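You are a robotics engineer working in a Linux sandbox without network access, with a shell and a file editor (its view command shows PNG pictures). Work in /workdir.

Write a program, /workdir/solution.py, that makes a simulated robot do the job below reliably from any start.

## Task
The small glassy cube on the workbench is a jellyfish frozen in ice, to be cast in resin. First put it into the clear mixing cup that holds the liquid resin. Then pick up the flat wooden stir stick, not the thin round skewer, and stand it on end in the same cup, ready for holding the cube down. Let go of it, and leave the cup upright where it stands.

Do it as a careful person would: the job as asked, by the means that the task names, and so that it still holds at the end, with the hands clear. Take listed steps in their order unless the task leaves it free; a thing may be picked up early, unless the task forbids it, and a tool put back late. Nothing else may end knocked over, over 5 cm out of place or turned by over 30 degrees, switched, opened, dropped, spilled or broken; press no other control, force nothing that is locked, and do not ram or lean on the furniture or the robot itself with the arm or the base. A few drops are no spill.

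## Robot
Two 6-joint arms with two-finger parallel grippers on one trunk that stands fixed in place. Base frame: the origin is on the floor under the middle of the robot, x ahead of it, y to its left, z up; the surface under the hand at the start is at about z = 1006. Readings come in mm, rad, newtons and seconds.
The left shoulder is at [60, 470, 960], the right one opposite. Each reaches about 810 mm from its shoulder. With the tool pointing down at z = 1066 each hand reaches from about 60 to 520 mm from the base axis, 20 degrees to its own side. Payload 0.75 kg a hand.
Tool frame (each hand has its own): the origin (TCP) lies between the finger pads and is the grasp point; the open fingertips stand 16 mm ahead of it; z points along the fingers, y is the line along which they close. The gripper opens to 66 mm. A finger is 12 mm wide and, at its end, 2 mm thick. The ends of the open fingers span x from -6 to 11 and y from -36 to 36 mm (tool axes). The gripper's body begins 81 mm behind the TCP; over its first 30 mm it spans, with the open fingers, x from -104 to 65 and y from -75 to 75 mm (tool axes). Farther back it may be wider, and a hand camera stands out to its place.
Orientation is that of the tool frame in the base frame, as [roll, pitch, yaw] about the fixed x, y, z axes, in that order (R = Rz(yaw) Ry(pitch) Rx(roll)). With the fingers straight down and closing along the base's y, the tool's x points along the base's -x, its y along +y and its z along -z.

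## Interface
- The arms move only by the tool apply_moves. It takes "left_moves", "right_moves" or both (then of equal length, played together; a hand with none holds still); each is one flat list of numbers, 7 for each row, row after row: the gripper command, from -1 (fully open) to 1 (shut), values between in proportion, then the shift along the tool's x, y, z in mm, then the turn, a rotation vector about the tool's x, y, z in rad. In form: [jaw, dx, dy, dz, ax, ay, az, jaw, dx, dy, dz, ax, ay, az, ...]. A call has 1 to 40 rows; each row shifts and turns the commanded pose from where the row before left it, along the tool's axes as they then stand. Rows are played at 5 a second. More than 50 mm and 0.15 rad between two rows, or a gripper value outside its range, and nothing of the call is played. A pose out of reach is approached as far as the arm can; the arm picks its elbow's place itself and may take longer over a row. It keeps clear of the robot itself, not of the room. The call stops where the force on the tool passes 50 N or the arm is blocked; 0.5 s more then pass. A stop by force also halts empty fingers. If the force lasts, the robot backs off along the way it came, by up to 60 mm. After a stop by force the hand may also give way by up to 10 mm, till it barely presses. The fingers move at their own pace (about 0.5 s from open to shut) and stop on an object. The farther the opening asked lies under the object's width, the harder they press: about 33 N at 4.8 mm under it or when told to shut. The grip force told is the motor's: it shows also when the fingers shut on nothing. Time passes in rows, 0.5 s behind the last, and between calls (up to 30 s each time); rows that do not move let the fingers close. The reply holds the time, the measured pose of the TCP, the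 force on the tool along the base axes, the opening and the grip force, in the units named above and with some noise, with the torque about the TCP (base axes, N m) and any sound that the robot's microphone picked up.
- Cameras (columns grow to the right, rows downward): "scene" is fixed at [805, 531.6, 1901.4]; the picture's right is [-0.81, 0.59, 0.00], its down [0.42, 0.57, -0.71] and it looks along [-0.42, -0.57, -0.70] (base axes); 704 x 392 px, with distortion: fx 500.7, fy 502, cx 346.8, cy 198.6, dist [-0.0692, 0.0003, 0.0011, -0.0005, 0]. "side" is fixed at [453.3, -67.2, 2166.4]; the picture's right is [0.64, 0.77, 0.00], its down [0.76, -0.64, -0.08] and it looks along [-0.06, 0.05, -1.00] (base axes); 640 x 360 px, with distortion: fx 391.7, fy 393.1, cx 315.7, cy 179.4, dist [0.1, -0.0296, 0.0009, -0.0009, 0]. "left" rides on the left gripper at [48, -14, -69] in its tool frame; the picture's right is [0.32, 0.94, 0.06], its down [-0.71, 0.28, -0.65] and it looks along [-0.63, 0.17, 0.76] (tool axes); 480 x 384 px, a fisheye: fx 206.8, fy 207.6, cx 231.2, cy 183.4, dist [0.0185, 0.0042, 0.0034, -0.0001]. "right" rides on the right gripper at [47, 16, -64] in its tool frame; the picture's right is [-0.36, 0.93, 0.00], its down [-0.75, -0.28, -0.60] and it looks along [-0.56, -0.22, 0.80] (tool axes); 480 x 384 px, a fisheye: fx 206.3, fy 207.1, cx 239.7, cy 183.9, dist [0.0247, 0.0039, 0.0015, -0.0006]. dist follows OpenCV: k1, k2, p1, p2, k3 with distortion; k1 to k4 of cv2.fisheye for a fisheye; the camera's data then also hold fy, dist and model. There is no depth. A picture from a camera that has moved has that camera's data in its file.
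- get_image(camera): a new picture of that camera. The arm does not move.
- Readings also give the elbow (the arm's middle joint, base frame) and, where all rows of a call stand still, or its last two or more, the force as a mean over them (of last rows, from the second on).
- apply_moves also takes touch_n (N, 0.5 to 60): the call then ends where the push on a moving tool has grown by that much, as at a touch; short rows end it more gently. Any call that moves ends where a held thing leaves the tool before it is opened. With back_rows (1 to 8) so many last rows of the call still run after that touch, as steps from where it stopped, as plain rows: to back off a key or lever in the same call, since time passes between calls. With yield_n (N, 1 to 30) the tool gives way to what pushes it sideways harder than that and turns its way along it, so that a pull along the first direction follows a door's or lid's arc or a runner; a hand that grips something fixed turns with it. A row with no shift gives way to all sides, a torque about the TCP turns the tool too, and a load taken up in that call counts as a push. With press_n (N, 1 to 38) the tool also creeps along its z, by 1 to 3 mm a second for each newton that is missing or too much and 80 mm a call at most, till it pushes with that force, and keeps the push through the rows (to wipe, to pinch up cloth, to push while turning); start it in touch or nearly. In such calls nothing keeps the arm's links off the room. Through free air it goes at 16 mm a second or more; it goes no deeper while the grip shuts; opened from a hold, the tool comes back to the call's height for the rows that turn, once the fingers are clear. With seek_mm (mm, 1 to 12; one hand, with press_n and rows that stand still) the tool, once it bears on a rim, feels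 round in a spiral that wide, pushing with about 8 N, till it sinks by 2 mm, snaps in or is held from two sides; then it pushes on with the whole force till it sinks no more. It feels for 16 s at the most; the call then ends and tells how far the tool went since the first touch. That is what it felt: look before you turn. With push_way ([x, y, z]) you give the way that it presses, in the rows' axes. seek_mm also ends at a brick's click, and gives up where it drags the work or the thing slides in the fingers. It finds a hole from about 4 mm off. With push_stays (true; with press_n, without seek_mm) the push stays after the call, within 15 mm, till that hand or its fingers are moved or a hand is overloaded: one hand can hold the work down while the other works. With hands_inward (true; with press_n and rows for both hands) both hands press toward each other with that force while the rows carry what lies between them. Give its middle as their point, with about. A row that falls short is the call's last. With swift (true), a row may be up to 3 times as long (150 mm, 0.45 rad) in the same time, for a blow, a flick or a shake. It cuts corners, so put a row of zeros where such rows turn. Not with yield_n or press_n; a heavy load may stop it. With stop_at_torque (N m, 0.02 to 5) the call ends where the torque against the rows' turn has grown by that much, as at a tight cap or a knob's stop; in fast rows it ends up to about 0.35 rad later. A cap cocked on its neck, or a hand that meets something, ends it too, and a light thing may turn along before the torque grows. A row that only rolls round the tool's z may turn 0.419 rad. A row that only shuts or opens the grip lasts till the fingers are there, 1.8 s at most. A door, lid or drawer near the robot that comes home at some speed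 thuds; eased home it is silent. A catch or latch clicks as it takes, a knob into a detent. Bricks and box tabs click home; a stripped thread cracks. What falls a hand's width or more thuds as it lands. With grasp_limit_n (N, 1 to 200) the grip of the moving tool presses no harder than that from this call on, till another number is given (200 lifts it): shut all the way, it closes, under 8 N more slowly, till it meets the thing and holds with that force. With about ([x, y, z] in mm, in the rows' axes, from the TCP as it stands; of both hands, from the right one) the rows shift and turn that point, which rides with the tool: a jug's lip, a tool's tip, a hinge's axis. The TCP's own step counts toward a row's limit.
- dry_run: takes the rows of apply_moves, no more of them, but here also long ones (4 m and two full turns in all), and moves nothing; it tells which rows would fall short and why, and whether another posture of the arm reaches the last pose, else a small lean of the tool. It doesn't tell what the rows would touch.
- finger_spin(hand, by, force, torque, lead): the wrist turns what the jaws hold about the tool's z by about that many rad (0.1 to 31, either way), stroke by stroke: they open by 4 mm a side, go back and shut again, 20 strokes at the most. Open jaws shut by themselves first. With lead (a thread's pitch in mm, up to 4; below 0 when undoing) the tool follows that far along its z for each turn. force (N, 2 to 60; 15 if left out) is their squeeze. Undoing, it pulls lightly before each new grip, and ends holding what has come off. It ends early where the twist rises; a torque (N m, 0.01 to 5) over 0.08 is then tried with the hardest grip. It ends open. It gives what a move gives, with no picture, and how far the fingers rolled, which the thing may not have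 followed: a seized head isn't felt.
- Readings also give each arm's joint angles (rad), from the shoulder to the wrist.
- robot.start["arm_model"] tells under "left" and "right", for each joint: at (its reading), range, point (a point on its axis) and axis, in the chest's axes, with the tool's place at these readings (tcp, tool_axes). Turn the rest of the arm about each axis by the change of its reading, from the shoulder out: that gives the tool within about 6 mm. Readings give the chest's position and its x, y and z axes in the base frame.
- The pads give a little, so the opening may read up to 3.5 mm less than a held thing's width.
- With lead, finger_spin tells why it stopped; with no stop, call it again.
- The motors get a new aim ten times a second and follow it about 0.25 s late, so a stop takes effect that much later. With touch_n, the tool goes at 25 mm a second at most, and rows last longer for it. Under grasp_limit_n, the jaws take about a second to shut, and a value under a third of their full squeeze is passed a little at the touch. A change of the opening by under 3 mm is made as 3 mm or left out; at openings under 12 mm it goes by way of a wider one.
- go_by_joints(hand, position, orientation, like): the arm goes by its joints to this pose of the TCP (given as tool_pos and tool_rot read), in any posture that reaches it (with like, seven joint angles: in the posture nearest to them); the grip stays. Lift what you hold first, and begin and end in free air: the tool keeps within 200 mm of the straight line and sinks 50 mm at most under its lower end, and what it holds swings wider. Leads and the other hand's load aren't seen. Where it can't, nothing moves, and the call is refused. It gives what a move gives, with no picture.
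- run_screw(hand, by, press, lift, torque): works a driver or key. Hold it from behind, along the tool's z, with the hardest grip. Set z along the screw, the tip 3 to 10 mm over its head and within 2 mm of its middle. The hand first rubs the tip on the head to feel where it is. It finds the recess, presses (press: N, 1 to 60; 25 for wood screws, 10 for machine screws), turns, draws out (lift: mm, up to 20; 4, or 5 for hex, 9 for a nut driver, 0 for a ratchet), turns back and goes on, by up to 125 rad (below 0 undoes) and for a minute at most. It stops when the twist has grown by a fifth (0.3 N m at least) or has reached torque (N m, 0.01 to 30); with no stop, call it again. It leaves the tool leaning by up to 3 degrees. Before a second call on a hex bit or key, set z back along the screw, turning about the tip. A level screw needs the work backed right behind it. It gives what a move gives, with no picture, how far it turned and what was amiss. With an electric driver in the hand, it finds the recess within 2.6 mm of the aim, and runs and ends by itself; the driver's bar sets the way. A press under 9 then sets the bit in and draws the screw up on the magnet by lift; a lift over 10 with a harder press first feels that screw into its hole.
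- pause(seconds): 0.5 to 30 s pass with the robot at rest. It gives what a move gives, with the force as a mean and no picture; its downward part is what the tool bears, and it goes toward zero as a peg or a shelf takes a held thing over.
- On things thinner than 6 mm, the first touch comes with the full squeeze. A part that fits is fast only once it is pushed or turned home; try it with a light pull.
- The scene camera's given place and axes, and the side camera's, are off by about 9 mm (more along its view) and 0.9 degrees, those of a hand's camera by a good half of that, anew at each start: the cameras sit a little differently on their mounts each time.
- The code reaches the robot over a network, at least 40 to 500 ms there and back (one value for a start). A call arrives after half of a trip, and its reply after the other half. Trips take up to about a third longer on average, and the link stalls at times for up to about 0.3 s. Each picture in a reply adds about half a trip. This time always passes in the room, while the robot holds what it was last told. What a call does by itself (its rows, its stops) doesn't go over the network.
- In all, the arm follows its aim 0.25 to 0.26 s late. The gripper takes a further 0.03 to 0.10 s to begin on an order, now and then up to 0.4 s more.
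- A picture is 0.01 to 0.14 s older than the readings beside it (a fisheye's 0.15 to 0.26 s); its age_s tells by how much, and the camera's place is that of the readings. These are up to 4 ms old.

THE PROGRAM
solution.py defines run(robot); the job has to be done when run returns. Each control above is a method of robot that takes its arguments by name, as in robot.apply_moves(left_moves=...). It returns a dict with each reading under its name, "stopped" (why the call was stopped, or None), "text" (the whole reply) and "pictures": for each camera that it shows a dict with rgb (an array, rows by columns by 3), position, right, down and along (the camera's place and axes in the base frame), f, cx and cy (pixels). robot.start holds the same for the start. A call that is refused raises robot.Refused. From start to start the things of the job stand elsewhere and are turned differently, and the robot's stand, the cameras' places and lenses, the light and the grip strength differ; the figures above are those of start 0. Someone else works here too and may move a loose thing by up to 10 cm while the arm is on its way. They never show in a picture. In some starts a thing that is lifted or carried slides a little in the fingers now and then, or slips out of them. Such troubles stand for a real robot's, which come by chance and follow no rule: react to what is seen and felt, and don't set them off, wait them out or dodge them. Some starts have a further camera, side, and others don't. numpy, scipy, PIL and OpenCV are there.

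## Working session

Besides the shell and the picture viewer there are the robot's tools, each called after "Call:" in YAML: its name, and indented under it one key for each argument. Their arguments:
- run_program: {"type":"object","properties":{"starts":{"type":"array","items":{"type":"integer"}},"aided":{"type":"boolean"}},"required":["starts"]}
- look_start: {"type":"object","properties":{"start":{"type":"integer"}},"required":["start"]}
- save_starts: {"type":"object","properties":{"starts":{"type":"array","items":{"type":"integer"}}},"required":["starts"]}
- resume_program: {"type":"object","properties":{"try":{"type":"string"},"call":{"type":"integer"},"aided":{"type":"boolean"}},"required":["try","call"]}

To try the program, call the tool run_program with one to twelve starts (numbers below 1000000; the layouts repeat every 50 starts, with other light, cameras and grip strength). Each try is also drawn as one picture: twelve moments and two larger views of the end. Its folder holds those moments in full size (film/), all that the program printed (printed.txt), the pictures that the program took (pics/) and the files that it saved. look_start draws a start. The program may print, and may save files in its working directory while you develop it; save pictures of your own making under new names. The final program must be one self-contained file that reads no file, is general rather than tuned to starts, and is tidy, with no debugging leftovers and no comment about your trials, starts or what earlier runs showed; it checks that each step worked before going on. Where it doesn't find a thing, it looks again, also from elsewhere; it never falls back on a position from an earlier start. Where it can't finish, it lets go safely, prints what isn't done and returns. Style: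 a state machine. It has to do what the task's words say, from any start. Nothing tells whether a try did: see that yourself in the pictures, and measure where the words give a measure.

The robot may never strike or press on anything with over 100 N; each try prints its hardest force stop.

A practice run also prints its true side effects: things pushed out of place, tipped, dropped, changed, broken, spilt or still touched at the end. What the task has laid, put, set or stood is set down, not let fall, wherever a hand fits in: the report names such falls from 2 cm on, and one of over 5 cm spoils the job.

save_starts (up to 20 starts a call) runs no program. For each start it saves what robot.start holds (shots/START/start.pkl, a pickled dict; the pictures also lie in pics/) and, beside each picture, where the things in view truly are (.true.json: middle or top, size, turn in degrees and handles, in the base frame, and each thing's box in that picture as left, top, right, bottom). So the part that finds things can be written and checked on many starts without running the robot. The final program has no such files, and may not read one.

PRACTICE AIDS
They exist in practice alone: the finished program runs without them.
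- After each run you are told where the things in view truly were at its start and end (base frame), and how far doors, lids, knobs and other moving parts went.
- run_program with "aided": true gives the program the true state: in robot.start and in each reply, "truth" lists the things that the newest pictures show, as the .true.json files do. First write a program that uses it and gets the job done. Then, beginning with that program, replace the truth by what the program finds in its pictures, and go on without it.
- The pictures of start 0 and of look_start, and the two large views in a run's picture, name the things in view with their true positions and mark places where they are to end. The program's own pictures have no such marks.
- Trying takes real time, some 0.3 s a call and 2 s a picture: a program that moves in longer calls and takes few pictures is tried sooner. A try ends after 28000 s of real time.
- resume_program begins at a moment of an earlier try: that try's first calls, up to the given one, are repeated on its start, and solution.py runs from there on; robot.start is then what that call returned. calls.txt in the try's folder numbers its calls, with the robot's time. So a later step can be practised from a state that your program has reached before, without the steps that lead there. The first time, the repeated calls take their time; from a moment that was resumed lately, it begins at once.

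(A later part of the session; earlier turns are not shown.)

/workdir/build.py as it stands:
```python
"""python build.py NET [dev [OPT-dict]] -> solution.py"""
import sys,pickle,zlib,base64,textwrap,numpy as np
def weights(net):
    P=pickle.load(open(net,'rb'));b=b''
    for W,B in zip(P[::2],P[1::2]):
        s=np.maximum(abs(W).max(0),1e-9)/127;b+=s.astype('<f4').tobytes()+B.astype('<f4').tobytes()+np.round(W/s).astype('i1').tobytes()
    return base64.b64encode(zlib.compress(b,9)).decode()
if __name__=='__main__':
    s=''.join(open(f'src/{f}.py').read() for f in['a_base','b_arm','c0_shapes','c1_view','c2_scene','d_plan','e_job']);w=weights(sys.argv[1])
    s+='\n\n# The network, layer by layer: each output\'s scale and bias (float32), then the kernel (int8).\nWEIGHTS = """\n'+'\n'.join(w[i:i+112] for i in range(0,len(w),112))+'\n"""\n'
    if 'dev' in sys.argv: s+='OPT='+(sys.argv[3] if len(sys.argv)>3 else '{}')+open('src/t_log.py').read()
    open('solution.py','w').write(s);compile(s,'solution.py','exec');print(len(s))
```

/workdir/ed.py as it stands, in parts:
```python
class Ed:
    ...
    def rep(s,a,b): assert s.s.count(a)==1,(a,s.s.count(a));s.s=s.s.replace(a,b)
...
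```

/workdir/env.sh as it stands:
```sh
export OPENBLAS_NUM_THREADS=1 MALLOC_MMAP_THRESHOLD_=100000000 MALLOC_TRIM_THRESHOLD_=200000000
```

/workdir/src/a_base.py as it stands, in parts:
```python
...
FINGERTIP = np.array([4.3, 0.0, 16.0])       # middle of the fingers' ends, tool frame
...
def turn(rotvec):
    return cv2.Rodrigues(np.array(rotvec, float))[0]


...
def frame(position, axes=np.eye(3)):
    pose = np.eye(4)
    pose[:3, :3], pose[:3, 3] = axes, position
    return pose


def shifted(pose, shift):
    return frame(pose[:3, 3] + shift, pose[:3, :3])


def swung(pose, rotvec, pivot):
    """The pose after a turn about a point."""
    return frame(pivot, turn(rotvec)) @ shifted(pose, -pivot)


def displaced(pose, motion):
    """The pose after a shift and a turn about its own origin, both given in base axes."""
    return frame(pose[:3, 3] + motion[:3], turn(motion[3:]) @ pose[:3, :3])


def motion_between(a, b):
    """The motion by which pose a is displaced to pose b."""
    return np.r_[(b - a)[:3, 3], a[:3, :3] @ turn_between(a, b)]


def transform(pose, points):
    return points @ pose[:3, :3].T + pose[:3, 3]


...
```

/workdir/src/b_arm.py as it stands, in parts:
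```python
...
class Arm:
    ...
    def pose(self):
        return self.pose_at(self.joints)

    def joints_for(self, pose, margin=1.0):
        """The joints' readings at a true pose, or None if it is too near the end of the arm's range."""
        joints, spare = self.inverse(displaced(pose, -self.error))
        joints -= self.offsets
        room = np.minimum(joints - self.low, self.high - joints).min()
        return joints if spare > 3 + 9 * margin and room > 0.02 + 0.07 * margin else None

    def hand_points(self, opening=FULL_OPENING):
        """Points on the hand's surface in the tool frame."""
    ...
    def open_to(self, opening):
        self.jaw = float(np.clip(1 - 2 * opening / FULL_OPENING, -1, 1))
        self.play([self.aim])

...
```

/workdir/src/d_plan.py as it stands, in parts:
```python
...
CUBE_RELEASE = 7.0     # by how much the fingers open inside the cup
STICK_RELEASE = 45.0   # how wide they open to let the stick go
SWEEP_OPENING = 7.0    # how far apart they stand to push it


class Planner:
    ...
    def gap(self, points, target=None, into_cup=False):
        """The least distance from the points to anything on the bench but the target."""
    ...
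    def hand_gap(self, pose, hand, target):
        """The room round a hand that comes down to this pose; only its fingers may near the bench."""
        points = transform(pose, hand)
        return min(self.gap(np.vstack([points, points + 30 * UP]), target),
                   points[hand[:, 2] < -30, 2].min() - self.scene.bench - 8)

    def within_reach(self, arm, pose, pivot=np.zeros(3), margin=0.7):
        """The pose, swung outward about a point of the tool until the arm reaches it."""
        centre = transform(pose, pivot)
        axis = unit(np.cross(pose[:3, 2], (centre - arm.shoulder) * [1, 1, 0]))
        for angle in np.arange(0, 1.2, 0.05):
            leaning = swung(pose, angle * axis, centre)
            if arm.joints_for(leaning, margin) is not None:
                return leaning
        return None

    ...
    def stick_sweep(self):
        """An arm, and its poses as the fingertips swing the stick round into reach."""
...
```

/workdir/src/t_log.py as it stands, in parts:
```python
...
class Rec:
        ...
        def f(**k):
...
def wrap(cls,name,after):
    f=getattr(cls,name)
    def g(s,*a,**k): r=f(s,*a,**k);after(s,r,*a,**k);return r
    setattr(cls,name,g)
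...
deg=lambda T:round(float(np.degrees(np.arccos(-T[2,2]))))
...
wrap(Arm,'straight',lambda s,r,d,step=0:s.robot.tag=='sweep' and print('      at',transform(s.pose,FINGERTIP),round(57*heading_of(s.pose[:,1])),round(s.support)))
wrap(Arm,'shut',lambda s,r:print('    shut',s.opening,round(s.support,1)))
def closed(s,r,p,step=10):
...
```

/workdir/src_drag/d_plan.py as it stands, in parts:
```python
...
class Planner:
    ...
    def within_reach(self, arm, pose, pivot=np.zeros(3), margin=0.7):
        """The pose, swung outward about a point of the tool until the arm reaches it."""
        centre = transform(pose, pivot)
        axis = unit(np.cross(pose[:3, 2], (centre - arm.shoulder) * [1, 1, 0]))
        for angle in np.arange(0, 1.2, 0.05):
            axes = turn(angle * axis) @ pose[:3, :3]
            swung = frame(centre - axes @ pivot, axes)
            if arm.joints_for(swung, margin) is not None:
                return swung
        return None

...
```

View /workdir/v/old.png

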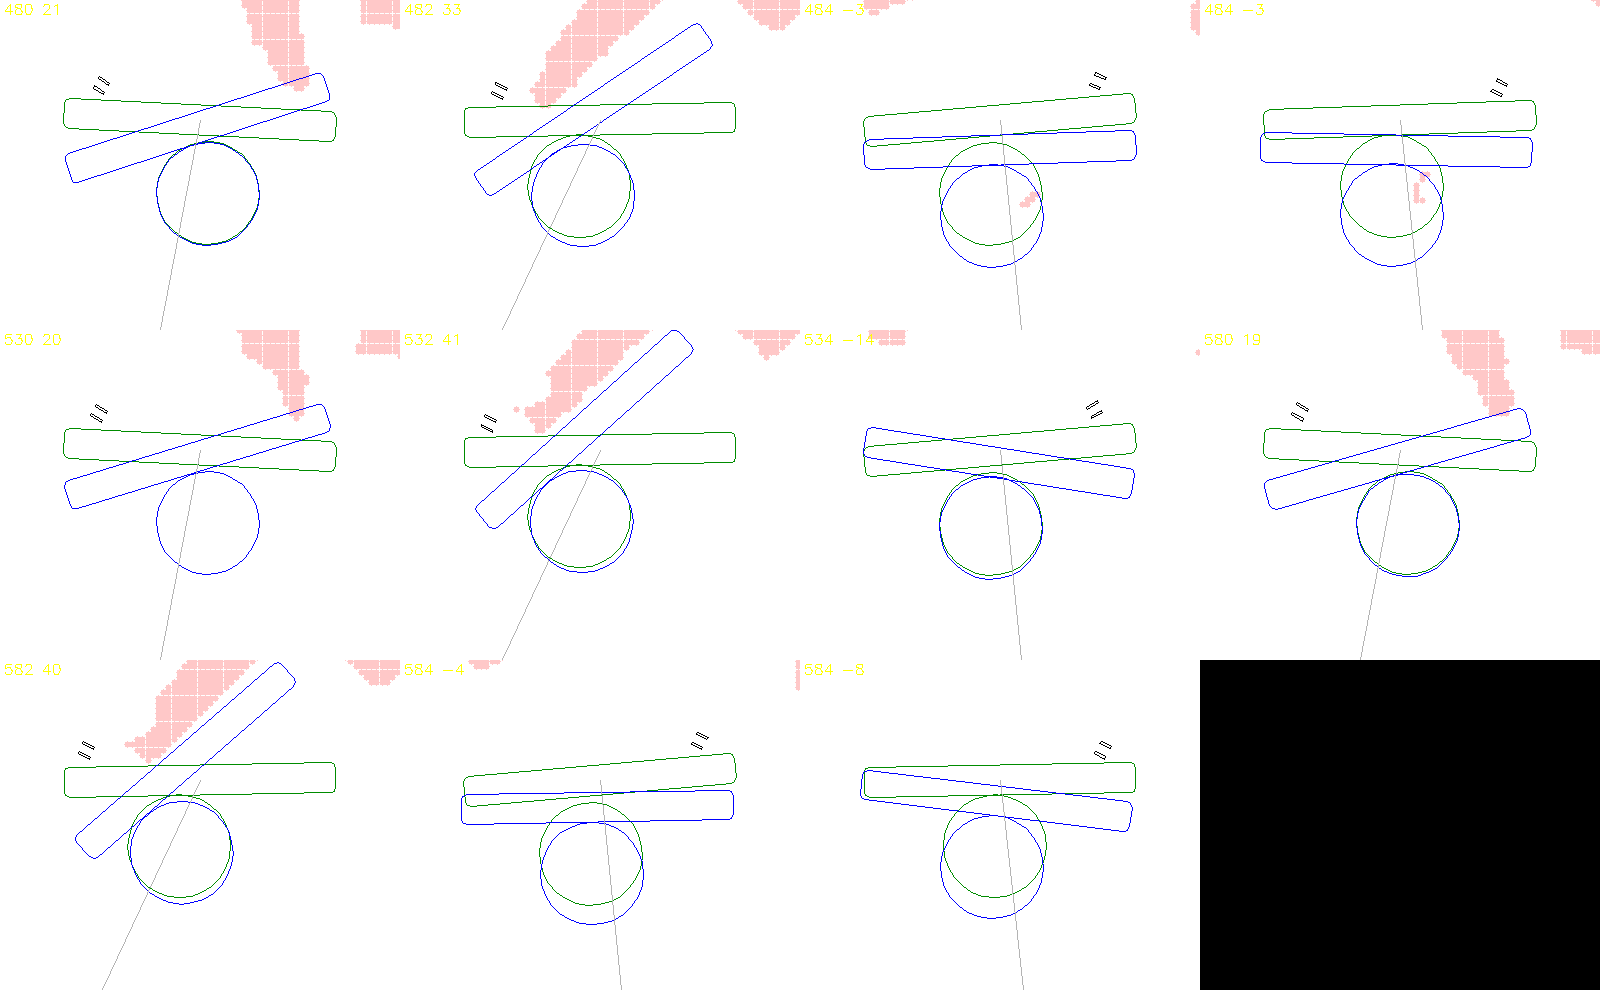

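View /workdir/v/new.png

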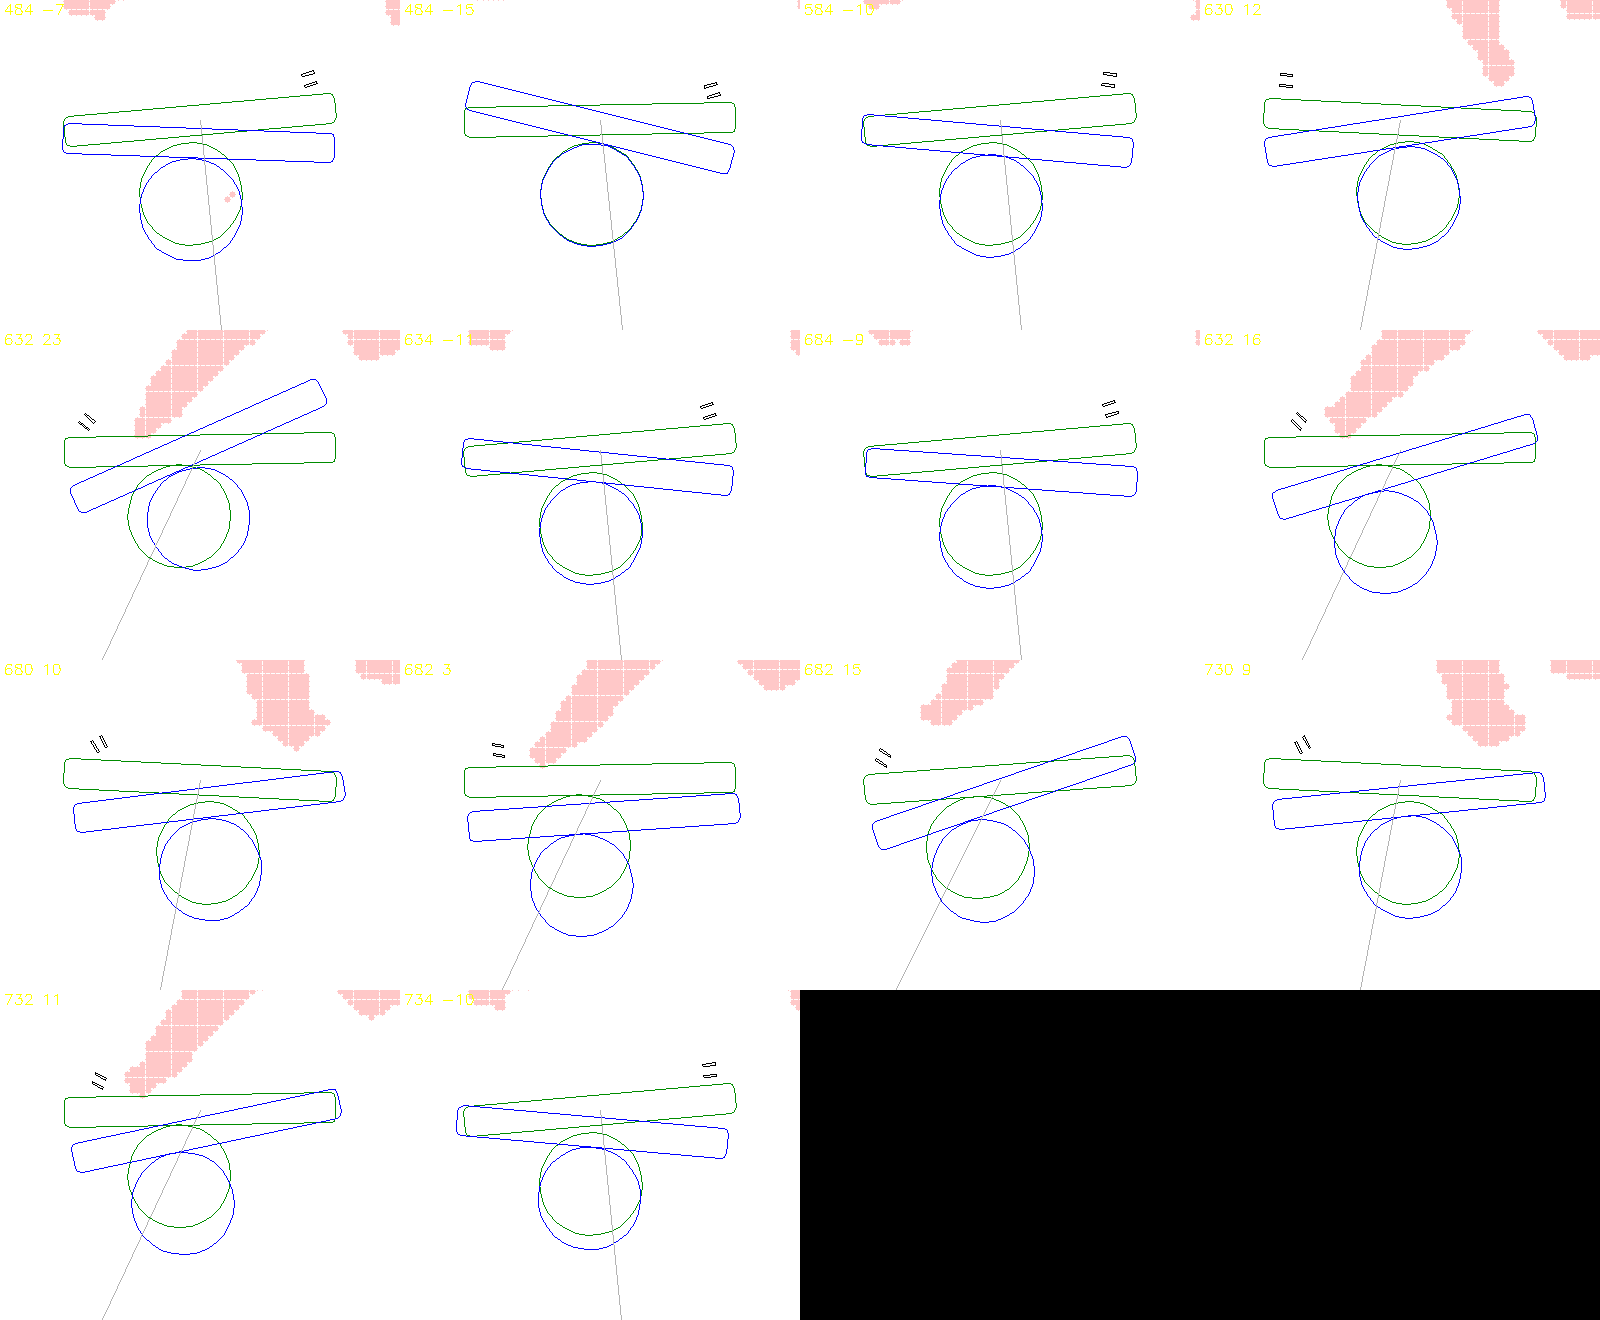

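```bash
cd /workdir && cp -r src src_wipe && cp src_bak5/*.py src/ && sed -n 308,338p src/d_plan.py && sed -n 210,233p src/e_job.py && cat plantest.py ed.py
```

```text
        return None

    def stick_sweep(self):
        """An arm, and two poses between which its shut fingertips swing an end of the stick into reach."""
        pose, (length, width, _) = self.scene.pose("stick"), self.scene.size("stick")
        options = []
        for arm, end, angle in itertools.product(self.arms.values(), (-1, 1), (0.3, 0.45)):
            along = end * level(heading_of(pose[:, 0]))
            sense = np.sign(np.cross(UP, along) @ (arm.shoulder - pose[:3, 3]))
            pull = sense * np.cross(UP, along)
            after = self.grasps(arm, "stick", displaced(pose, np.r_[0, 0, 0, sense * angle * UP]), 2.0)
            hand = arm.hand_points(0)
            for inset, lean, roll in itertools.product((16, 26), (0, 0.2, 0.4), (-2.1, -1.1, 1.1, 2.1)):
                spot = pose[:3, 3] + (length / 2 - inset) * along - (width / 2 + 12) * pull
                axes = turn(lean * np.cross(UP, along)) @ tool_axes(heading_of(-pull), 0.2) @ turn(roll * UP)
                first = self.within_reach(arm, frame(spot - axes @ FINGERTIP, axes), FINGERTIP, 1.5)
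                if first is None:
                    continue
                first = shifted(first, (self.scene.bench - transform(first, hand)[:, 2].min()) * UP)
                last = shifted(first, (10 + (length / 2 - inset) * np.tan(angle)) * pull)
                gap = min(self.gap(transform(first, hand), "stick"), self.gap(transform(last, hand), "stick"),
                          transform(first, hand[hand[:, 2] < -30])[:, 2].min() - self.scene.bench)
                if gap > 0:
                    cost = (after[0].cost if after else 100) + 30 * angle + 3 * max(14 - gap, 0)
                    options.append((cost - 0.2 * inset - 20 * abs(first[2, 2]) + abs(roll), arm, first, last))
        if not options:
            raise StepFailed("no hand reaches the stick")
        return cheapest(options)[1:]

    def resting_pose(self, arm, name, held):
        """A hand pose that lays the thing on a bare spot, if possible one from which it can be delivered."""
        return State.APPROACH if self.grasp else State.SWEEP

    def sweep(self):
        """Swing an end of the stick into reach with the fingertips."""
        arm, first, last = self.planner.stick_sweep()
        planned, stroke = self.scene.pose("stick"), (last - first)[:3, 3]
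        self.engage(arm)
        arm.open_to(7)
        self.go_above(first)
        for height in (30, 0):
            self.look_at("stick")
            if separation(planned, self.scene.pose("stick")) > 20:
                return State.CHOOSE
            start = self.scene.pose("stick") @ np.linalg.solve(planned, first)
            if height:
                self.hover(start, height)
        arm.touch_down(start)
        arm.nudge(stroke, 5)
        arm.nudge(40 * UP - 0.2 * stroke)
        self.rise(arm)
        self.look_at("stick")
        return State.CHOOSE

    def approach(self):
"""python plantest.py N [thing...]: move a thing by <=10 cm in logged scenes; is there still a plan?"""
from lib import *
exec(open('src/d_plan.py').read())
from types import SimpleNamespace as NS
from multiprocessing import Pool
def scenes():
    if not os.path.exists('scenes.pkl'):
        S={}
        for f in sorted(glob.glob('runs/02[4-9]*/log.pkl')+glob.glob('runs/03[01]*/log.pkl')+glob.glob('runs/020*/log.pkl')):
            E=[l['est'] for l in pickle.load(open(f,'rb')) if 'est' in l and 'room' in l['est']];A=[e for e in E if all(p=='bench' for p in e['place'].values())];B=[e for e in E if e['place']['stick']=='bench']
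            if A: S[int(f.split('start')[1][:-8])%50]=dict(A[-1],room=B[-4]['room'])
        pickle.dump(S,open('scenes.pkl','wb'))
    return pickle.load(open('scenes.pkl','rb'))
def build(s):
    e=SC[s];r=NS(start=pickle.load(open(f'shots/{s}/start.pkl','rb')));arms={n:Arm(r,n) for n in('left','right')};S=Scene(arms,['scene','left','right']);S.filter['bench']=e['bench']
    for n,T in e['pose'].items():
        S.filter[n+' size']=np.log(e['size'][n]/USUAL_SIZE[n]);S.put(n,'bench',frame(T[:3,3]*[1,1,0],T[:3,:3]),np.ones(6));S.spots.extend(transform(T,SHAPES[n]*e['size'][n])[:,:2])
    C=S.clutter
    for k in C.KINDS:
        t=cv2.morphologyEx(np.unpackbits(e['room'][k])[:C.weight.size].reshape(C.weight.shape),cv2.MORPH_CLOSE,C.NOOK);o,i=(cv2.distanceTransform(c,cv2.DIST_L2,5) for c in(1-t,t));C.room[k]=4*np.minimum(o-i+t-.5,50)
    return S,Planner(S,arms)
def trial(a):
    s,n,k=a;S,P=build(s);g=np.random.default_rng([s,k]);x=S.filter[n].copy()
    for _ in range(200*(k>0)):
        d=np.r_[g.uniform(40,100)*level(g.uniform(0,7)),g.normal(0,.25)*UP];S.filter[n]=x+d
        if P.gap(P.thing_points(n,S.pose(n)) if n!='cup' else transform(S.pose(n),SHAPES[n]*S.size(n)),n)>5: break
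    else: S.filter[n]=x
    S.spots.extend(transform(S.pose(n),SHAPES[n]*S.size(n))[:,:2]);d=(S.filter[n]-x)[[0,1,5]];res=[]
    for m in('cube','stick'):
        if n in(m,'cup'):
            r=''
            for _ in range(5):
                G=P.choose_grasp(m)
                if G or m=='cube': break
                try: t0=time.time();arm,W=P.stick_sweep();f=W[0];l=transform(W[-1],FINGERTIP)-transform(f,FINGERTIP)
                except StepFailed: break
                T=S.pose(m);p=transform(f,FINGERTIP);u=transform(inv(T),p);A=np.sign(u[0])*T[:3,0];N=-np.sign(u[1])*T[:3,1];g0=P.gap(P.thing_points(m,T),m)
                for lev in(98,0):
                    c=T[:3,3]-lev*A;q=p+l+16*N-c;a=np.arctan2(np.cross(A,q)[2],A@q);B=swung(T,a*UP,c)
                    if min(P.gap(P.thing_points(m,swung(T,t*a*UP,c)),m) for t in(.3,.6,1))>min(g0,0)-4: break
                r+='is'[lev>0];S.put(m,'bench',frame(B[:3,3]*[1,1,0],B[:3,:3]),np.ones(6))
                if not k: print(s,arm.name,'at',u.round(),l.round(),round(a,2),lev,'tilt',np.degrees(np.arccos(-f[2,2])).round(),'turn',motion_between(W[0],W[-1])[5].round(2),'gaps',[round(P.hand_gap(w,arm.hand_points(7),m)) for w in W],round(time.time()-t0,1),'s',flush=True)
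            if not G: r+='NOGRASP'
            else:
                held=inv(G.pose)@S.pose(m)
                if any(P.delivery(G.arm,m,held,mm) for mm in(.8,0)): r+='ok'
                else:
                    H=P.resting_pose(G.arm,m,held);r+='NOREST' if H is None else 'relay' if P.direct_grasp(m,H@held,.3) else 'NODELIV'
            res.append(m+':'+r)
        S.place[m]='cup'
    return s,n,k,' '.join(res),d
if __name__=='__main__':
    import collections
    SC=scenes();J=[(s,n,k) for s in sorted(SC) for n in sys.argv[2:] or('cube','stick','cup') for k in range(1,int(sys.argv[1])+1)] or[(s,'cup',0) for s in SC]
    with Pool(2) as p: O=p.map(trial,J,1)
    for k,v in sorted(collections.Counter((o[1],o[3]) for o in O).items()): print(k,v,[(o[0],o[2],*map(int,o[4][:2])) for o in O if(o[1],o[3])==k][:9] if 'NO' in k[1] or v<4 else '')
class Ed:
    def __init__(s,p): s.p=p;s.s=open(p).read()
    def __enter__(s): return s
    def __exit__(s,t,*a):
        if t is None: open(s.p,'w').write(s.s)
    def rep(s,a,b): assert s.s.count(a)==1,(a,s.s.count(a));s.s=s.s.replace(a,b)
    def between(s,a,b,new): i=s.s.index(a);j=s.s.index(b,i) if b else len(s.s);s.s=s.s[:i]+new+s.s[j:]
```

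```bash
cd /workdir && . ./env.sh && cat > /tmp/e1.py <<'EOF'
from ed import Ed
with Ed('src/a_base.py') as e:
    e.rep('''def displaced(pose, motion):''','''def swung(pose, rotvec, pivot):
    """The pose after a turn about a point."""
    return frame(pivot, turn(rotvec)) @ shifted(pose, -pivot)


def displaced(pose, motion):''')
with Ed('src/d_plan.py') as e:
    e.rep('''            axes = turn(angle * axis) @ pose[:3, :3]
            swung = frame(centre - axes @ pivot, axes)
            if arm.joints_for(swung, margin) is not None:
                return swung
''','''            leaning = swung(pose, angle * axis, centre)
            if arm.joints_for(leaning, margin) is not None:
                return leaning
''')
    e.rep('''STICK_RELEASE = 45.0   # how wide they open to let the stick go
''','''STICK_RELEASE = 45.0   # how wide they open to let the stick go
SWEEP_OPENING = 7.0    # how far apart they stand to push it
''')
    e.rep('''        """An arm, and two poses between which its shut fingertips swing an end of the stick into reach."""
''','''        """An arm, and two poses between which a fingertip swings an end of the stick into reach."""
''')
    e.rep('''            for inset, lean, roll in itertools.product((16, 26), (0, 0.2, 0.4), (-2.1, -1.1, 1.1, 2.1)):
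''','''            rolls = -1.1 * sense, 2.1 * sense   # the fingertip's corner nearer to the stick's middle leads
            for inset, lean, roll in itertools.product((16, 26), (0, 0.2, 0.4), rolls):
''')
with Ed('src/e_job.py') as e:
    e.rep('arm.open_to(7)','arm.open_to(SWEEP_OPENING)')
    e.rep('for height in (30, 0):','for height in (*self.HOVER_HEIGHTS["stick"], 0):')
with Ed('src/t_log.py') as e:
    e.rep("wrap(Arm,'shut'","wrap(Planner,'stick_sweep',lambda s,r:print('    sweep',r[0].name,'tilt',deg(r[1]),'at',transform(np.linalg.solve(s.scene.pose('stick'),r[1]),FINGERTIP),'by',(r[2]-r[1])[:3,3],'x',r[1][:3,0],'z',r[1][:3,2]))\nwrap(Arm,'shut'")
with Ed('plantest.py') as e:
    e.rep("arm,W=P.stick_sweep()","arm,*W=P.stick_sweep()")
    e.rep("round(P.hand_gap(w,arm.hand_points(7),m))","round(P.gap(transform(w,arm.hand_points(7)),m))")
    e.rep("'turn',motion_between(W[0],W[-1])[5].round(2)","'x',f[:3,0].round(2),'z',f[:3,2].round(2)")
EOF
python - < /tmp/e1.py && time python plantest.py 0
```

```text
30 right at [ 78. -23.   0.] [-34.   1.   0.] 0.33 0 tilt 27.0 x [ 0.52  0.83 -0.22] z [ 0.23 -0.39 -0.89] gaps [11, 18] 0.3 s
32 left at [ 87. -23.   0.] [-52.  -1.   0.] 0.48 0 tilt 34.0 x [ 0.47  0.86 -0.21] z [ 0.39 -0.41 -0.83] gaps [3, 22] 0.3 s
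34 right at [-78. -23.   0.] [-34.  -3.   0.] -0.33 0 tilt 29.0 x [-0.5   0.85  0.19] z [ 0.31  0.38 -0.87] gaps [33, 21] 0.4 s
('cup', 'cube:ok stick:iok') 3 [(30, 0, 0, 0), (32, 0, 0, 0), (34, 0, 0, 0)]
('cup', 'cube:ok stick:ok') 36 
real	0m32.464s
user	1m2.270s
sys	0m0.075s
```

```bash
cd /workdir && . ./env.sh && python build.py nets/r3.pkl dev "dict(noside=.3)"
```

```text
340456
```

Call:
run_program:
  starts: [484,584,634,684,734,784,632,682,732,782,680,730]
  aided: true

```text
start 484: the program ran to its end; ended at 253 s after 254 calls; force stops 0; side effects: none; picture: runs/041_start484/film.png
truly, at the start (base frame, mm): jellyfish ice cube middle [455.0, -66.0, 1006.0], turned 44.0 degrees; mixing cup middle [645.0, -174.0, 1052.0], turned 21.0 degrees; stir stick middle [629.0, -413.0, 988.0], turned -85.0 degrees; stick tin middle [572.0, -406.0, 1044.0], turned -81.0 degrees; measuring beaker middle [586.0, 548.0, 1023.0], turned -42.0 degrees; ice cube mould middle [635.0, 437.0, 1014.0], turned -27.0 degrees
truly, at the end (base frame, mm): jellyfish ice cube middle [645.0, -170.0, 1061.0], turned -19.0 degrees; mixing cup middle [645.0, -174.0, 1052.0], turned 21.0 degrees; stir stick middle [608.0, -188.0, 1095.0], turned -168.0 degrees; stick tin middle [569.0, -406.0, 1044.0], turned -81.0 degrees
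truly, parts that move: kitchen scale tare button slides from 0 (shut) to 2 (open) mm: -0 at the start, -0 to -0 on the way, -0 at the end; curing box drawer slides from 0 (shut) to 131 (open) mm: 0 at the start, 0 to 0 on the way, 0 at the end
Done: put the cube into the cup
Done: stand the stir stick in the cup

start 584: the program ran to its end; ended at 301 s after 300 calls; force stops 0; side effects: none; picture: runs/041_start584/film.png
truly, at the start (base frame, mm): jellyfish ice cube middle [455.0, -66.0, 1006.0], turned 44.0 degrees; mixing cup middle [645.0, -174.0, 1052.0], turned 21.0 degrees; stir stick middle [629.0, -413.0, 988.0], turned -85.0 degrees; stick tin middle [572.0, -406.0, 1044.0], turned -81.0 degrees; measuring beaker middle [586.0, 548.0, 1023.0], turned -42.0 degrees; ice cube mould middle [635.0, 437.0, 1014.0], turned -27.0 degrees
truly, at the end (base frame, mm): jellyfish ice cube middle [655.0, -168.0, 1061.0], turned -18.0 degrees; mixing cup middle [645.0, -174.0, 1052.0], turned 21.0 degrees; stir stick middle [612.0, -187.0, 1092.0], turned -159.0 degrees; stick tin middle [569.0, -406.0, 1044.0], turned -81.0 degrees
truly, parts that move: kitchen scale tare button slides from 0 (shut) to 2 (open) mm: -0 at the start, -0 to -0 on the way, -0 at the end; curing box drawer slides from 0 (shut) to 131 (open) mm: 0 at the start, 0 to 0 on the way, 0 at the end
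LIFT failed: stopped in row 1 (right hand): the held thing left the tool; the commanded pose is now the measured one
Done: put the cube into the cup
Done: stand the stir stick in the cup

start 634: the program ran to its end; ended at 372 s after 308 calls; force stops 0; side effects: none; picture: runs/041_start634/film.png
truly, at the start (base frame, mm): jellyfish ice cube middle [455.0, -66.0, 1006.0], turned 44.0 degrees; mixing cup middle [645.0, -174.0, 1052.0], turned 21.0 degrees; stir stick middle [629.0, -413.0, 988.0], turned -85.0 degrees; stick tin middle [572.0, -406.0, 1044.0], turned -81.0 degrees; measuring beaker middle [586.0, 548.0, 1023.0], turned -42.0 degrees; ice cube mould middle [635.0, 437.0, 1014.0], turned -27.0 degrees
truly, at the end (base frame, mm): jellyfish ice cube middle [656.0, -165.0, 1061.0], turned 32.0 degrees; mixing cup middle [645.0, -174.0, 1052.0], turned 21.0 degrees; stir stick middle [616.0, -187.0, 1090.0], turned 163.0 degrees; stick tin middle [570.0, -406.0, 1044.0], turned -81.0 degrees
truly, parts that move: kitchen scale tare button slides from 0 (shut) to 2 (open) mm: -0 at the start, -0 to -0 on the way, -0 at the end; curing box drawer slides from 0 (shut) to 131 (open) mm: 0 at the start, 0 to 0 on the way, 0 at the end
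Done: put the cube into the cup
Done: stand the stir stick in the cup

start 684: the program ran to its end; ended at 243 s after 205 calls; force stops 0; side effects: none; picture: runs/041_start684/film.png
truly, at the start (base frame, mm): jellyfish ice cube middle [455.0, -66.0, 1006.0], turned 44.0 degrees; mixing cup middle [645.0, -174.0, 1052.0], turned 21.0 degrees; stir stick middle [629.0, -413.0, 988.0], turned -85.0 degrees; stick tin middle [572.0, -406.0, 1044.0], turned -81.0 degrees; measuring beaker middle [586.0, 548.0, 1023.0], turned -42.0 degrees; ice cube mould middle [635.0, 437.0, 1014.0], turned -27.0 degrees
truly, at the end (base frame, mm): jellyfish ice cube middle [656.0, -165.0, 1061.0], turned 32.0 degrees; mixing cup middle [645.0, -174.0, 1052.0], turned 21.0 degrees; stir stick middle [616.0, -189.0, 1092.0], turned 166.0 degrees; stick tin middle [560.0, -406.0, 1044.0], turned -80.0 degrees
truly, parts that move: kitchen scale tare button slides from 0 (shut) to 2 (open) mm: -0 at the start, -0 to -0 on the way, -0 at the end; curing box drawer slides from 0 (shut) to 131 (open) mm: 0 at the start, 0 to 0 on the way, 0 at the end
Done: put the cube into the cup
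Done: stand the stir stick in the cup

start 734: the program ran to its end; ended at 274 s after 226 calls; force stops 0; side effects: none; picture: runs/041_start734/film.png
truly, at the start (base frame, mm): jellyfish ice cube middle [455.0, -66.0, 1006.0], turned 44.0 degrees; mixing cup middle [645.0, -174.0, 1052.0], turned 21.0 degrees; stir stick middle [629.0, -413.0, 988.0], turned -85.0 degrees; stick tin middle [572.0, -406.0, 1044.0], turned -81.0 degrees; measuring beaker middle [586.0, 548.0, 1023.0], turned -42.0 degrees; ice cube mould middle [635.0, 437.0, 1014.0], turned -27.0 degrees
truly, at the end (base frame, mm): jellyfish ice cube middle [656.0, -166.0, 1061.0], turned 31.0 degrees; mixing cup middle [645.0, -174.0, 1052.0], turned 21.0 degrees; stir stick middle [617.0, -189.0, 1090.0], turned 166.0 degrees; stick tin middle [571.0, -406.0, 1044.0], turned -81.0 degrees
truly, parts that move: kitchen scale tare button slides from 0 (shut) to 2 (open) mm: -0 at the start, -0 to -0 on the way, -0 at the end; curing box drawer slides from 0 (shut) to 131 (open) mm: 0 at the start, 0 to 0 on the way, 0 at the end
Done: put the cube into the cup
Done: stand the stir stick in the cup

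start 784: the program ran to its end; ended at 220 s after 228 calls; force stops 0; side effects: none; picture: runs/041_start784/film.png
truly, at the start (base frame, mm): jellyfish ice cube middle [455.0, -66.0, 1006.0], turned 44.0 degrees; mixing cup middle [645.0, -174.0, 1052.0], turned 21.0 degrees; stir stick middle [629.0, -413.0, 988.0], turned -85.0 degrees; stick tin middle [572.0, -406.0, 1044.0], turned -81.0 degrees; measuring beaker middle [586.0, 548.0, 1023.0], turned -42.0 degrees; ice cube mould middle [635.0, 437.0, 1014.0], turned -27.0 degrees
truly, at the end (base frame, mm): jellyfish ice cube middle [657.0, -168.0, 1061.0], turned 24.0 degrees; mixing cup middle [645.0, -174.0, 1052.0], turned 21.0 degrees; stir stick middle [617.0, -188.0, 1089.0], turned -155.0 degrees; stick tin middle [565.0, -406.0, 1044.0], turned -81.0 degrees
truly, parts that move: kitchen scale tare button slides from 0 (shut) to 2 (open) mm: -0 at the start, -0 to -0 on the way, -0 at the end; curing box drawer slides from 0 (shut) to 131 (open) mm: 0 at the start, 0 to 0 on the way, 0 at the end
Done: put the cube into the cup
Done: stand the stir stick in the cup

start 632: the program ran to its end; ended at 399 s after 389 calls; force stops 1, the hardest at 50 N; side effects: stick pot tipped; stick pot was pushed out of place; picture: runs/041_start632/film.png
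truly, at the start (base frame, mm): jellyfish ice cube middle [457.0, 578.0, 1031.0], turned 179.0 degrees; mixing cup middle [689.0, 417.0, 1077.0], turned -142.0 degrees; stir stick middle [653.0, 194.0, 1013.0], turned -89.0 degrees; vent valve middle [681.0, -418.0, 1184.0], turned to 0.0 degrees (shut 0.0, open 90.0); pump valve middle [698.0, -501.0, 1184.0], turned to 0.0 degrees (shut 0.0, open 90.0)
truly, at the end (base frame, mm): jellyfish ice cube middle [702.0, 418.0, 1086.0], turned 179.0 degrees; mixing cup middle [689.0, 417.0, 1077.0], turned -142.0 degrees; stir stick middle [657.0, 416.0, 1113.0], turned 4.0 degrees; stick tin middle [527.0, 155.0, 1051.0], turned 168.0 degrees; vent valve middle [681.0, -418.0, 1184.0], turned to 0.0 degrees (shut 0.0, open 90.0)
truly, parts that move: vent valve turns from 0 (shut) to 90 (open) degrees: 0 at the start, 0 to 0 on the way, 0 at the end; pump valve turns from 0 (shut) to 90 (open) degrees: 0 at the start, 0 to 0 on the way, 0 at the end; kitchen scale tare button slides from 0 (shut) to 2 (open) mm: -0 at the start, -0 to -0 on the way, -0 at the end; curing box drawer slides from 0 (shut) to 131 (open) mm: 0 at the start, 0 to 0 on the way, 0 at the end; curing box start button slides from 0 (shut) to 2 (open) mm: -0 at the start, -0 to -0 on the way, -0 at the end; vacuum chamber lid turns from 0 (shut) to 105 (open) degrees: -0 at the start, -0 to -0 on the way, -0 at the end
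SWEEP failed: stopped in row 1 (left hand): the force on the tool passed its limit at 50 N (the readings are from after the stop); the commanded pose is now the measured one
Done: put the cube into the cup
Done: stand the stir stick in the cup

start 682: the program ran to its end; ended at 269 s after 211 calls; force stops 0; side effects: none; picture: runs/041_start682/film.png
truly, at the start (base frame, mm): jellyfish ice cube middle [457.0, 578.0, 1031.0], turned 179.0 degrees; mixing cup middle [689.0, 417.0, 1077.0], turned -142.0 degrees; stir stick middle [653.0, 194.0, 1013.0], turned -89.0 degrees; vent valve middle [681.0, -418.0, 1184.0], turned to 0.0 degrees (shut 0.0, open 90.0); pump valve middle [698.0, -501.0, 1184.0], turned to 0.0 degrees (shut 0.0, open 90.0)
truly, at the end (base frame, mm): jellyfish ice cube middle [703.0, 417.0, 1086.0], turned 177.0 degrees; mixing cup middle [689.0, 417.0, 1077.0], turned -142.0 degrees; stir stick middle [658.0, 418.0, 1114.0], turned -2.0 degrees; stick tin middle [582.0, 201.0, 1068.0], turned -140.0 degrees; vent valve middle [681.0, -418.0, 1184.0], turned to 0.0 degrees (shut 0.0, open 90.0)
truly, parts that move: vent valve turns from 0 (shut) to 90 (open) degrees: 0 at the start, 0 to 0 on the way, 0 at the end; pump valve turns from 0 (shut) to 90 (open) degrees: 0 at the start, 0 to 0 on the way, 0 at the end; kitchen scale tare button slides from 0 (shut) to 2 (open) mm: -0 at the start, -0 to -0 on the way, -0 at the end
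Done: put the cube into the cup
Done: stand the stir stick in the cup

start 732: the program ran to its end; ended at 435 s after 322 calls; force stops 0; side effects: none; picture: runs/041_start732/film.png
truly, at the start (base frame, mm): jellyfish ice cube middle [457.0, 578.0, 1031.0], turned 179.0 degrees; mixing cup middle [689.0, 417.0, 1077.0], turned -142.0 degrees; stir stick middle [653.0, 194.0, 1013.0], turned -89.0 degrees; vent valve middle [681.0, -418.0, 1184.0], turned to 0.0 degrees (shut 0.0, open 90.0); pump valve middle [698.0, -501.0, 1184.0], turned to 0.0 degrees (shut 0.0, open 90.0)
truly, at the end (base frame, mm): jellyfish ice cube middle [703.0, 417.0, 1086.0], turned 178.0 degrees; mixing cup middle [689.0, 417.0, 1077.0], turned -142.0 degrees; stir stick middle [657.0, 417.0, 1114.0], turned 0.0 degrees; vent valve middle [681.0, -418.0, 1184.0], turned to 0.0 degrees (shut 0.0, open 90.0); stick tin middle [593.0, 187.0, 1068.0], turned -132.0 degrees
truly, parts that move: vent valve turns from 0 (shut) to 90 (open) degrees: 0 at the start, 0 to 0 on the way, 0 at the end; pump valve turns from 0 (shut) to 90 (open) degrees: 0 at the start, 0 to 0 on the way, 0 at the end; kitchen scale tare button slides from 0 (shut) to 2 (open) mm: -0 at the start, -0 to -0 on the way, -0 at the end
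Done: put the cube into the cup
Done: stand the stir stick in the cup

start 782: the program ran to its end; ended at 406 s after 418 calls; force stops 0; side effects: none; picture: runs/041_start782/film.png
truly, at the start (base frame, mm): jellyfish ice cube middle [457.0, 578.0, 1031.0], turned 179.0 degrees; mixing cup middle [689.0, 417.0, 1077.0], turned -142.0 degrees; stir stick middle [653.0, 194.0, 1013.0], turned -89.0 degrees; vent valve middle [681.0, -418.0, 1184.0], turned to 0.0 degrees (shut 0.0, open 90.0); pump valve middle [698.0, -501.0, 1184.0], turned to 0.0 degrees (shut 0.0, open 90.0)
truly, at the end (base frame, mm): jellyfish ice cube middle [712.0, 422.0, 1086.0], turned -177.0 degrees; mixing cup middle [698.0, 421.0, 1077.0], turned -142.0 degrees; stir stick middle [666.0, 419.0, 1113.0], turned 10.0 degrees; stick tin middle [573.0, 195.0, 1068.0], turned -134.0 degrees; vent valve middle [681.0, -418.0, 1184.0], turned to 0.0 degrees (shut 0.0, open 90.0)
truly, parts that move: vent valve turns from 0 (shut) to 90 (open) degrees: 0 at the start, 0 to 0 on the way, 0 at the end; pump valve turns from 0 (shut) to 90 (open) degrees: 0 at the start, 0 to 0 on the way, 0 at the end; kitchen scale tare button slides from 0 (shut) to 2 (open) mm: -0 at the start, -0 to -0 on the way, -0 at the end
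SWEEP failed: the left hand does not feel the bench where it should be
SWEEP failed: the left hand does not feel the bench where it should be
Done: put the cube into the cup
Done: stand the stir stick in the cup

start 680: the program ran to its end; ended at 364 s after 263 calls; force stops 0; side effects: none; picture: runs/041_start680/film.png
truly, at the start (base frame, mm): jellyfish ice cube middle [558.0, -275.0, 1042.0], turned 96.0 degrees; mixing cup middle [687.0, -372.0, 1088.0], turned -86.0 degrees; stir stick middle [600.0, -572.0, 1024.0], turned -93.0 degrees; stick tin middle [544.0, -578.0, 1080.0], turned -55.0 degrees; measuring beaker middle [642.0, 402.0, 1060.0], turned -87.0 degrees; blue dye bottle cap middle [671.0, -277.0, 1135.0], turned -50.0 degrees; blue dye bottle middle [671.0, -277.0, 1081.0], turned -50.0 degrees
truly, at the end (base frame, mm): jellyfish ice cube middle [701.0, -371.0, 1097.0], turned 4.0 degrees; mixing cup middle [687.0, -372.0, 1088.0], turned -86.0 degrees; stir stick middle [655.0, -369.0, 1126.0], turned 37.0 degrees; stick tin middle [544.0, -578.0, 1080.0], turned -55.0 degrees; blue dye bottle cap middle [671.0, -277.0, 1135.0], turned -50.0 degrees; measuring beaker middle [642.0, 402.0, 1060.0], turned -87.0 degrees
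truly, parts that move: kitchen scale tare button slides from 0 (shut) to 2 (open) mm: -0 at the start, -0 to -0 on the way, -0 at the end
Done: put the cube into the cup
Done: stand the stir stick in the cup

start 730: the program ran to its end; ended at 238 s after 236 calls; force stops 0; side effects: none; picture: runs/041_start730/film.png
truly, at the start (base frame, mm): jellyfish ice cube middle [558.0, -275.0, 1042.0], turned 96.0 degrees; mixing cup middle [687.0, -372.0, 1088.0], turned -86.0 degrees; stir stick middle [600.0, -572.0, 1024.0], turned -93.0 degrees; stick tin middle [544.0, -578.0, 1080.0], turned -55.0 degrees; measuring beaker middle [642.0, 402.0, 1060.0], turned -87.0 degrees; blue dye bottle cap middle [671.0, -277.0, 1135.0], turned -50.0 degrees; blue dye bottle middle [671.0, -277.0, 1081.0], turned -50.0 degrees
truly, at the end (base frame, mm): jellyfish ice cube middle [702.0, -371.0, 1098.0], turned 97.0 degrees; mixing cup middle [687.0, -372.0, 1088.0], turned -86.0 degrees; stir stick middle [656.0, -374.0, 1124.0], turned 11.0 degrees; stick tin middle [540.0, -579.0, 1080.0], turned -55.0 degrees; blue dye bottle cap middle [671.0, -277.0, 1135.0], turned -50.0 degrees; measuring beaker middle [642.0, 402.0, 1060.0], turned -87.0 degrees
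truly, parts that move: kitchen scale tare button slides from 0 (shut) to 2 (open) mm: -0 at the start, -0 to -0 on the way, -0 at the end
Done: put the cube into the cup
Done: stand the stir stick in the cup
```

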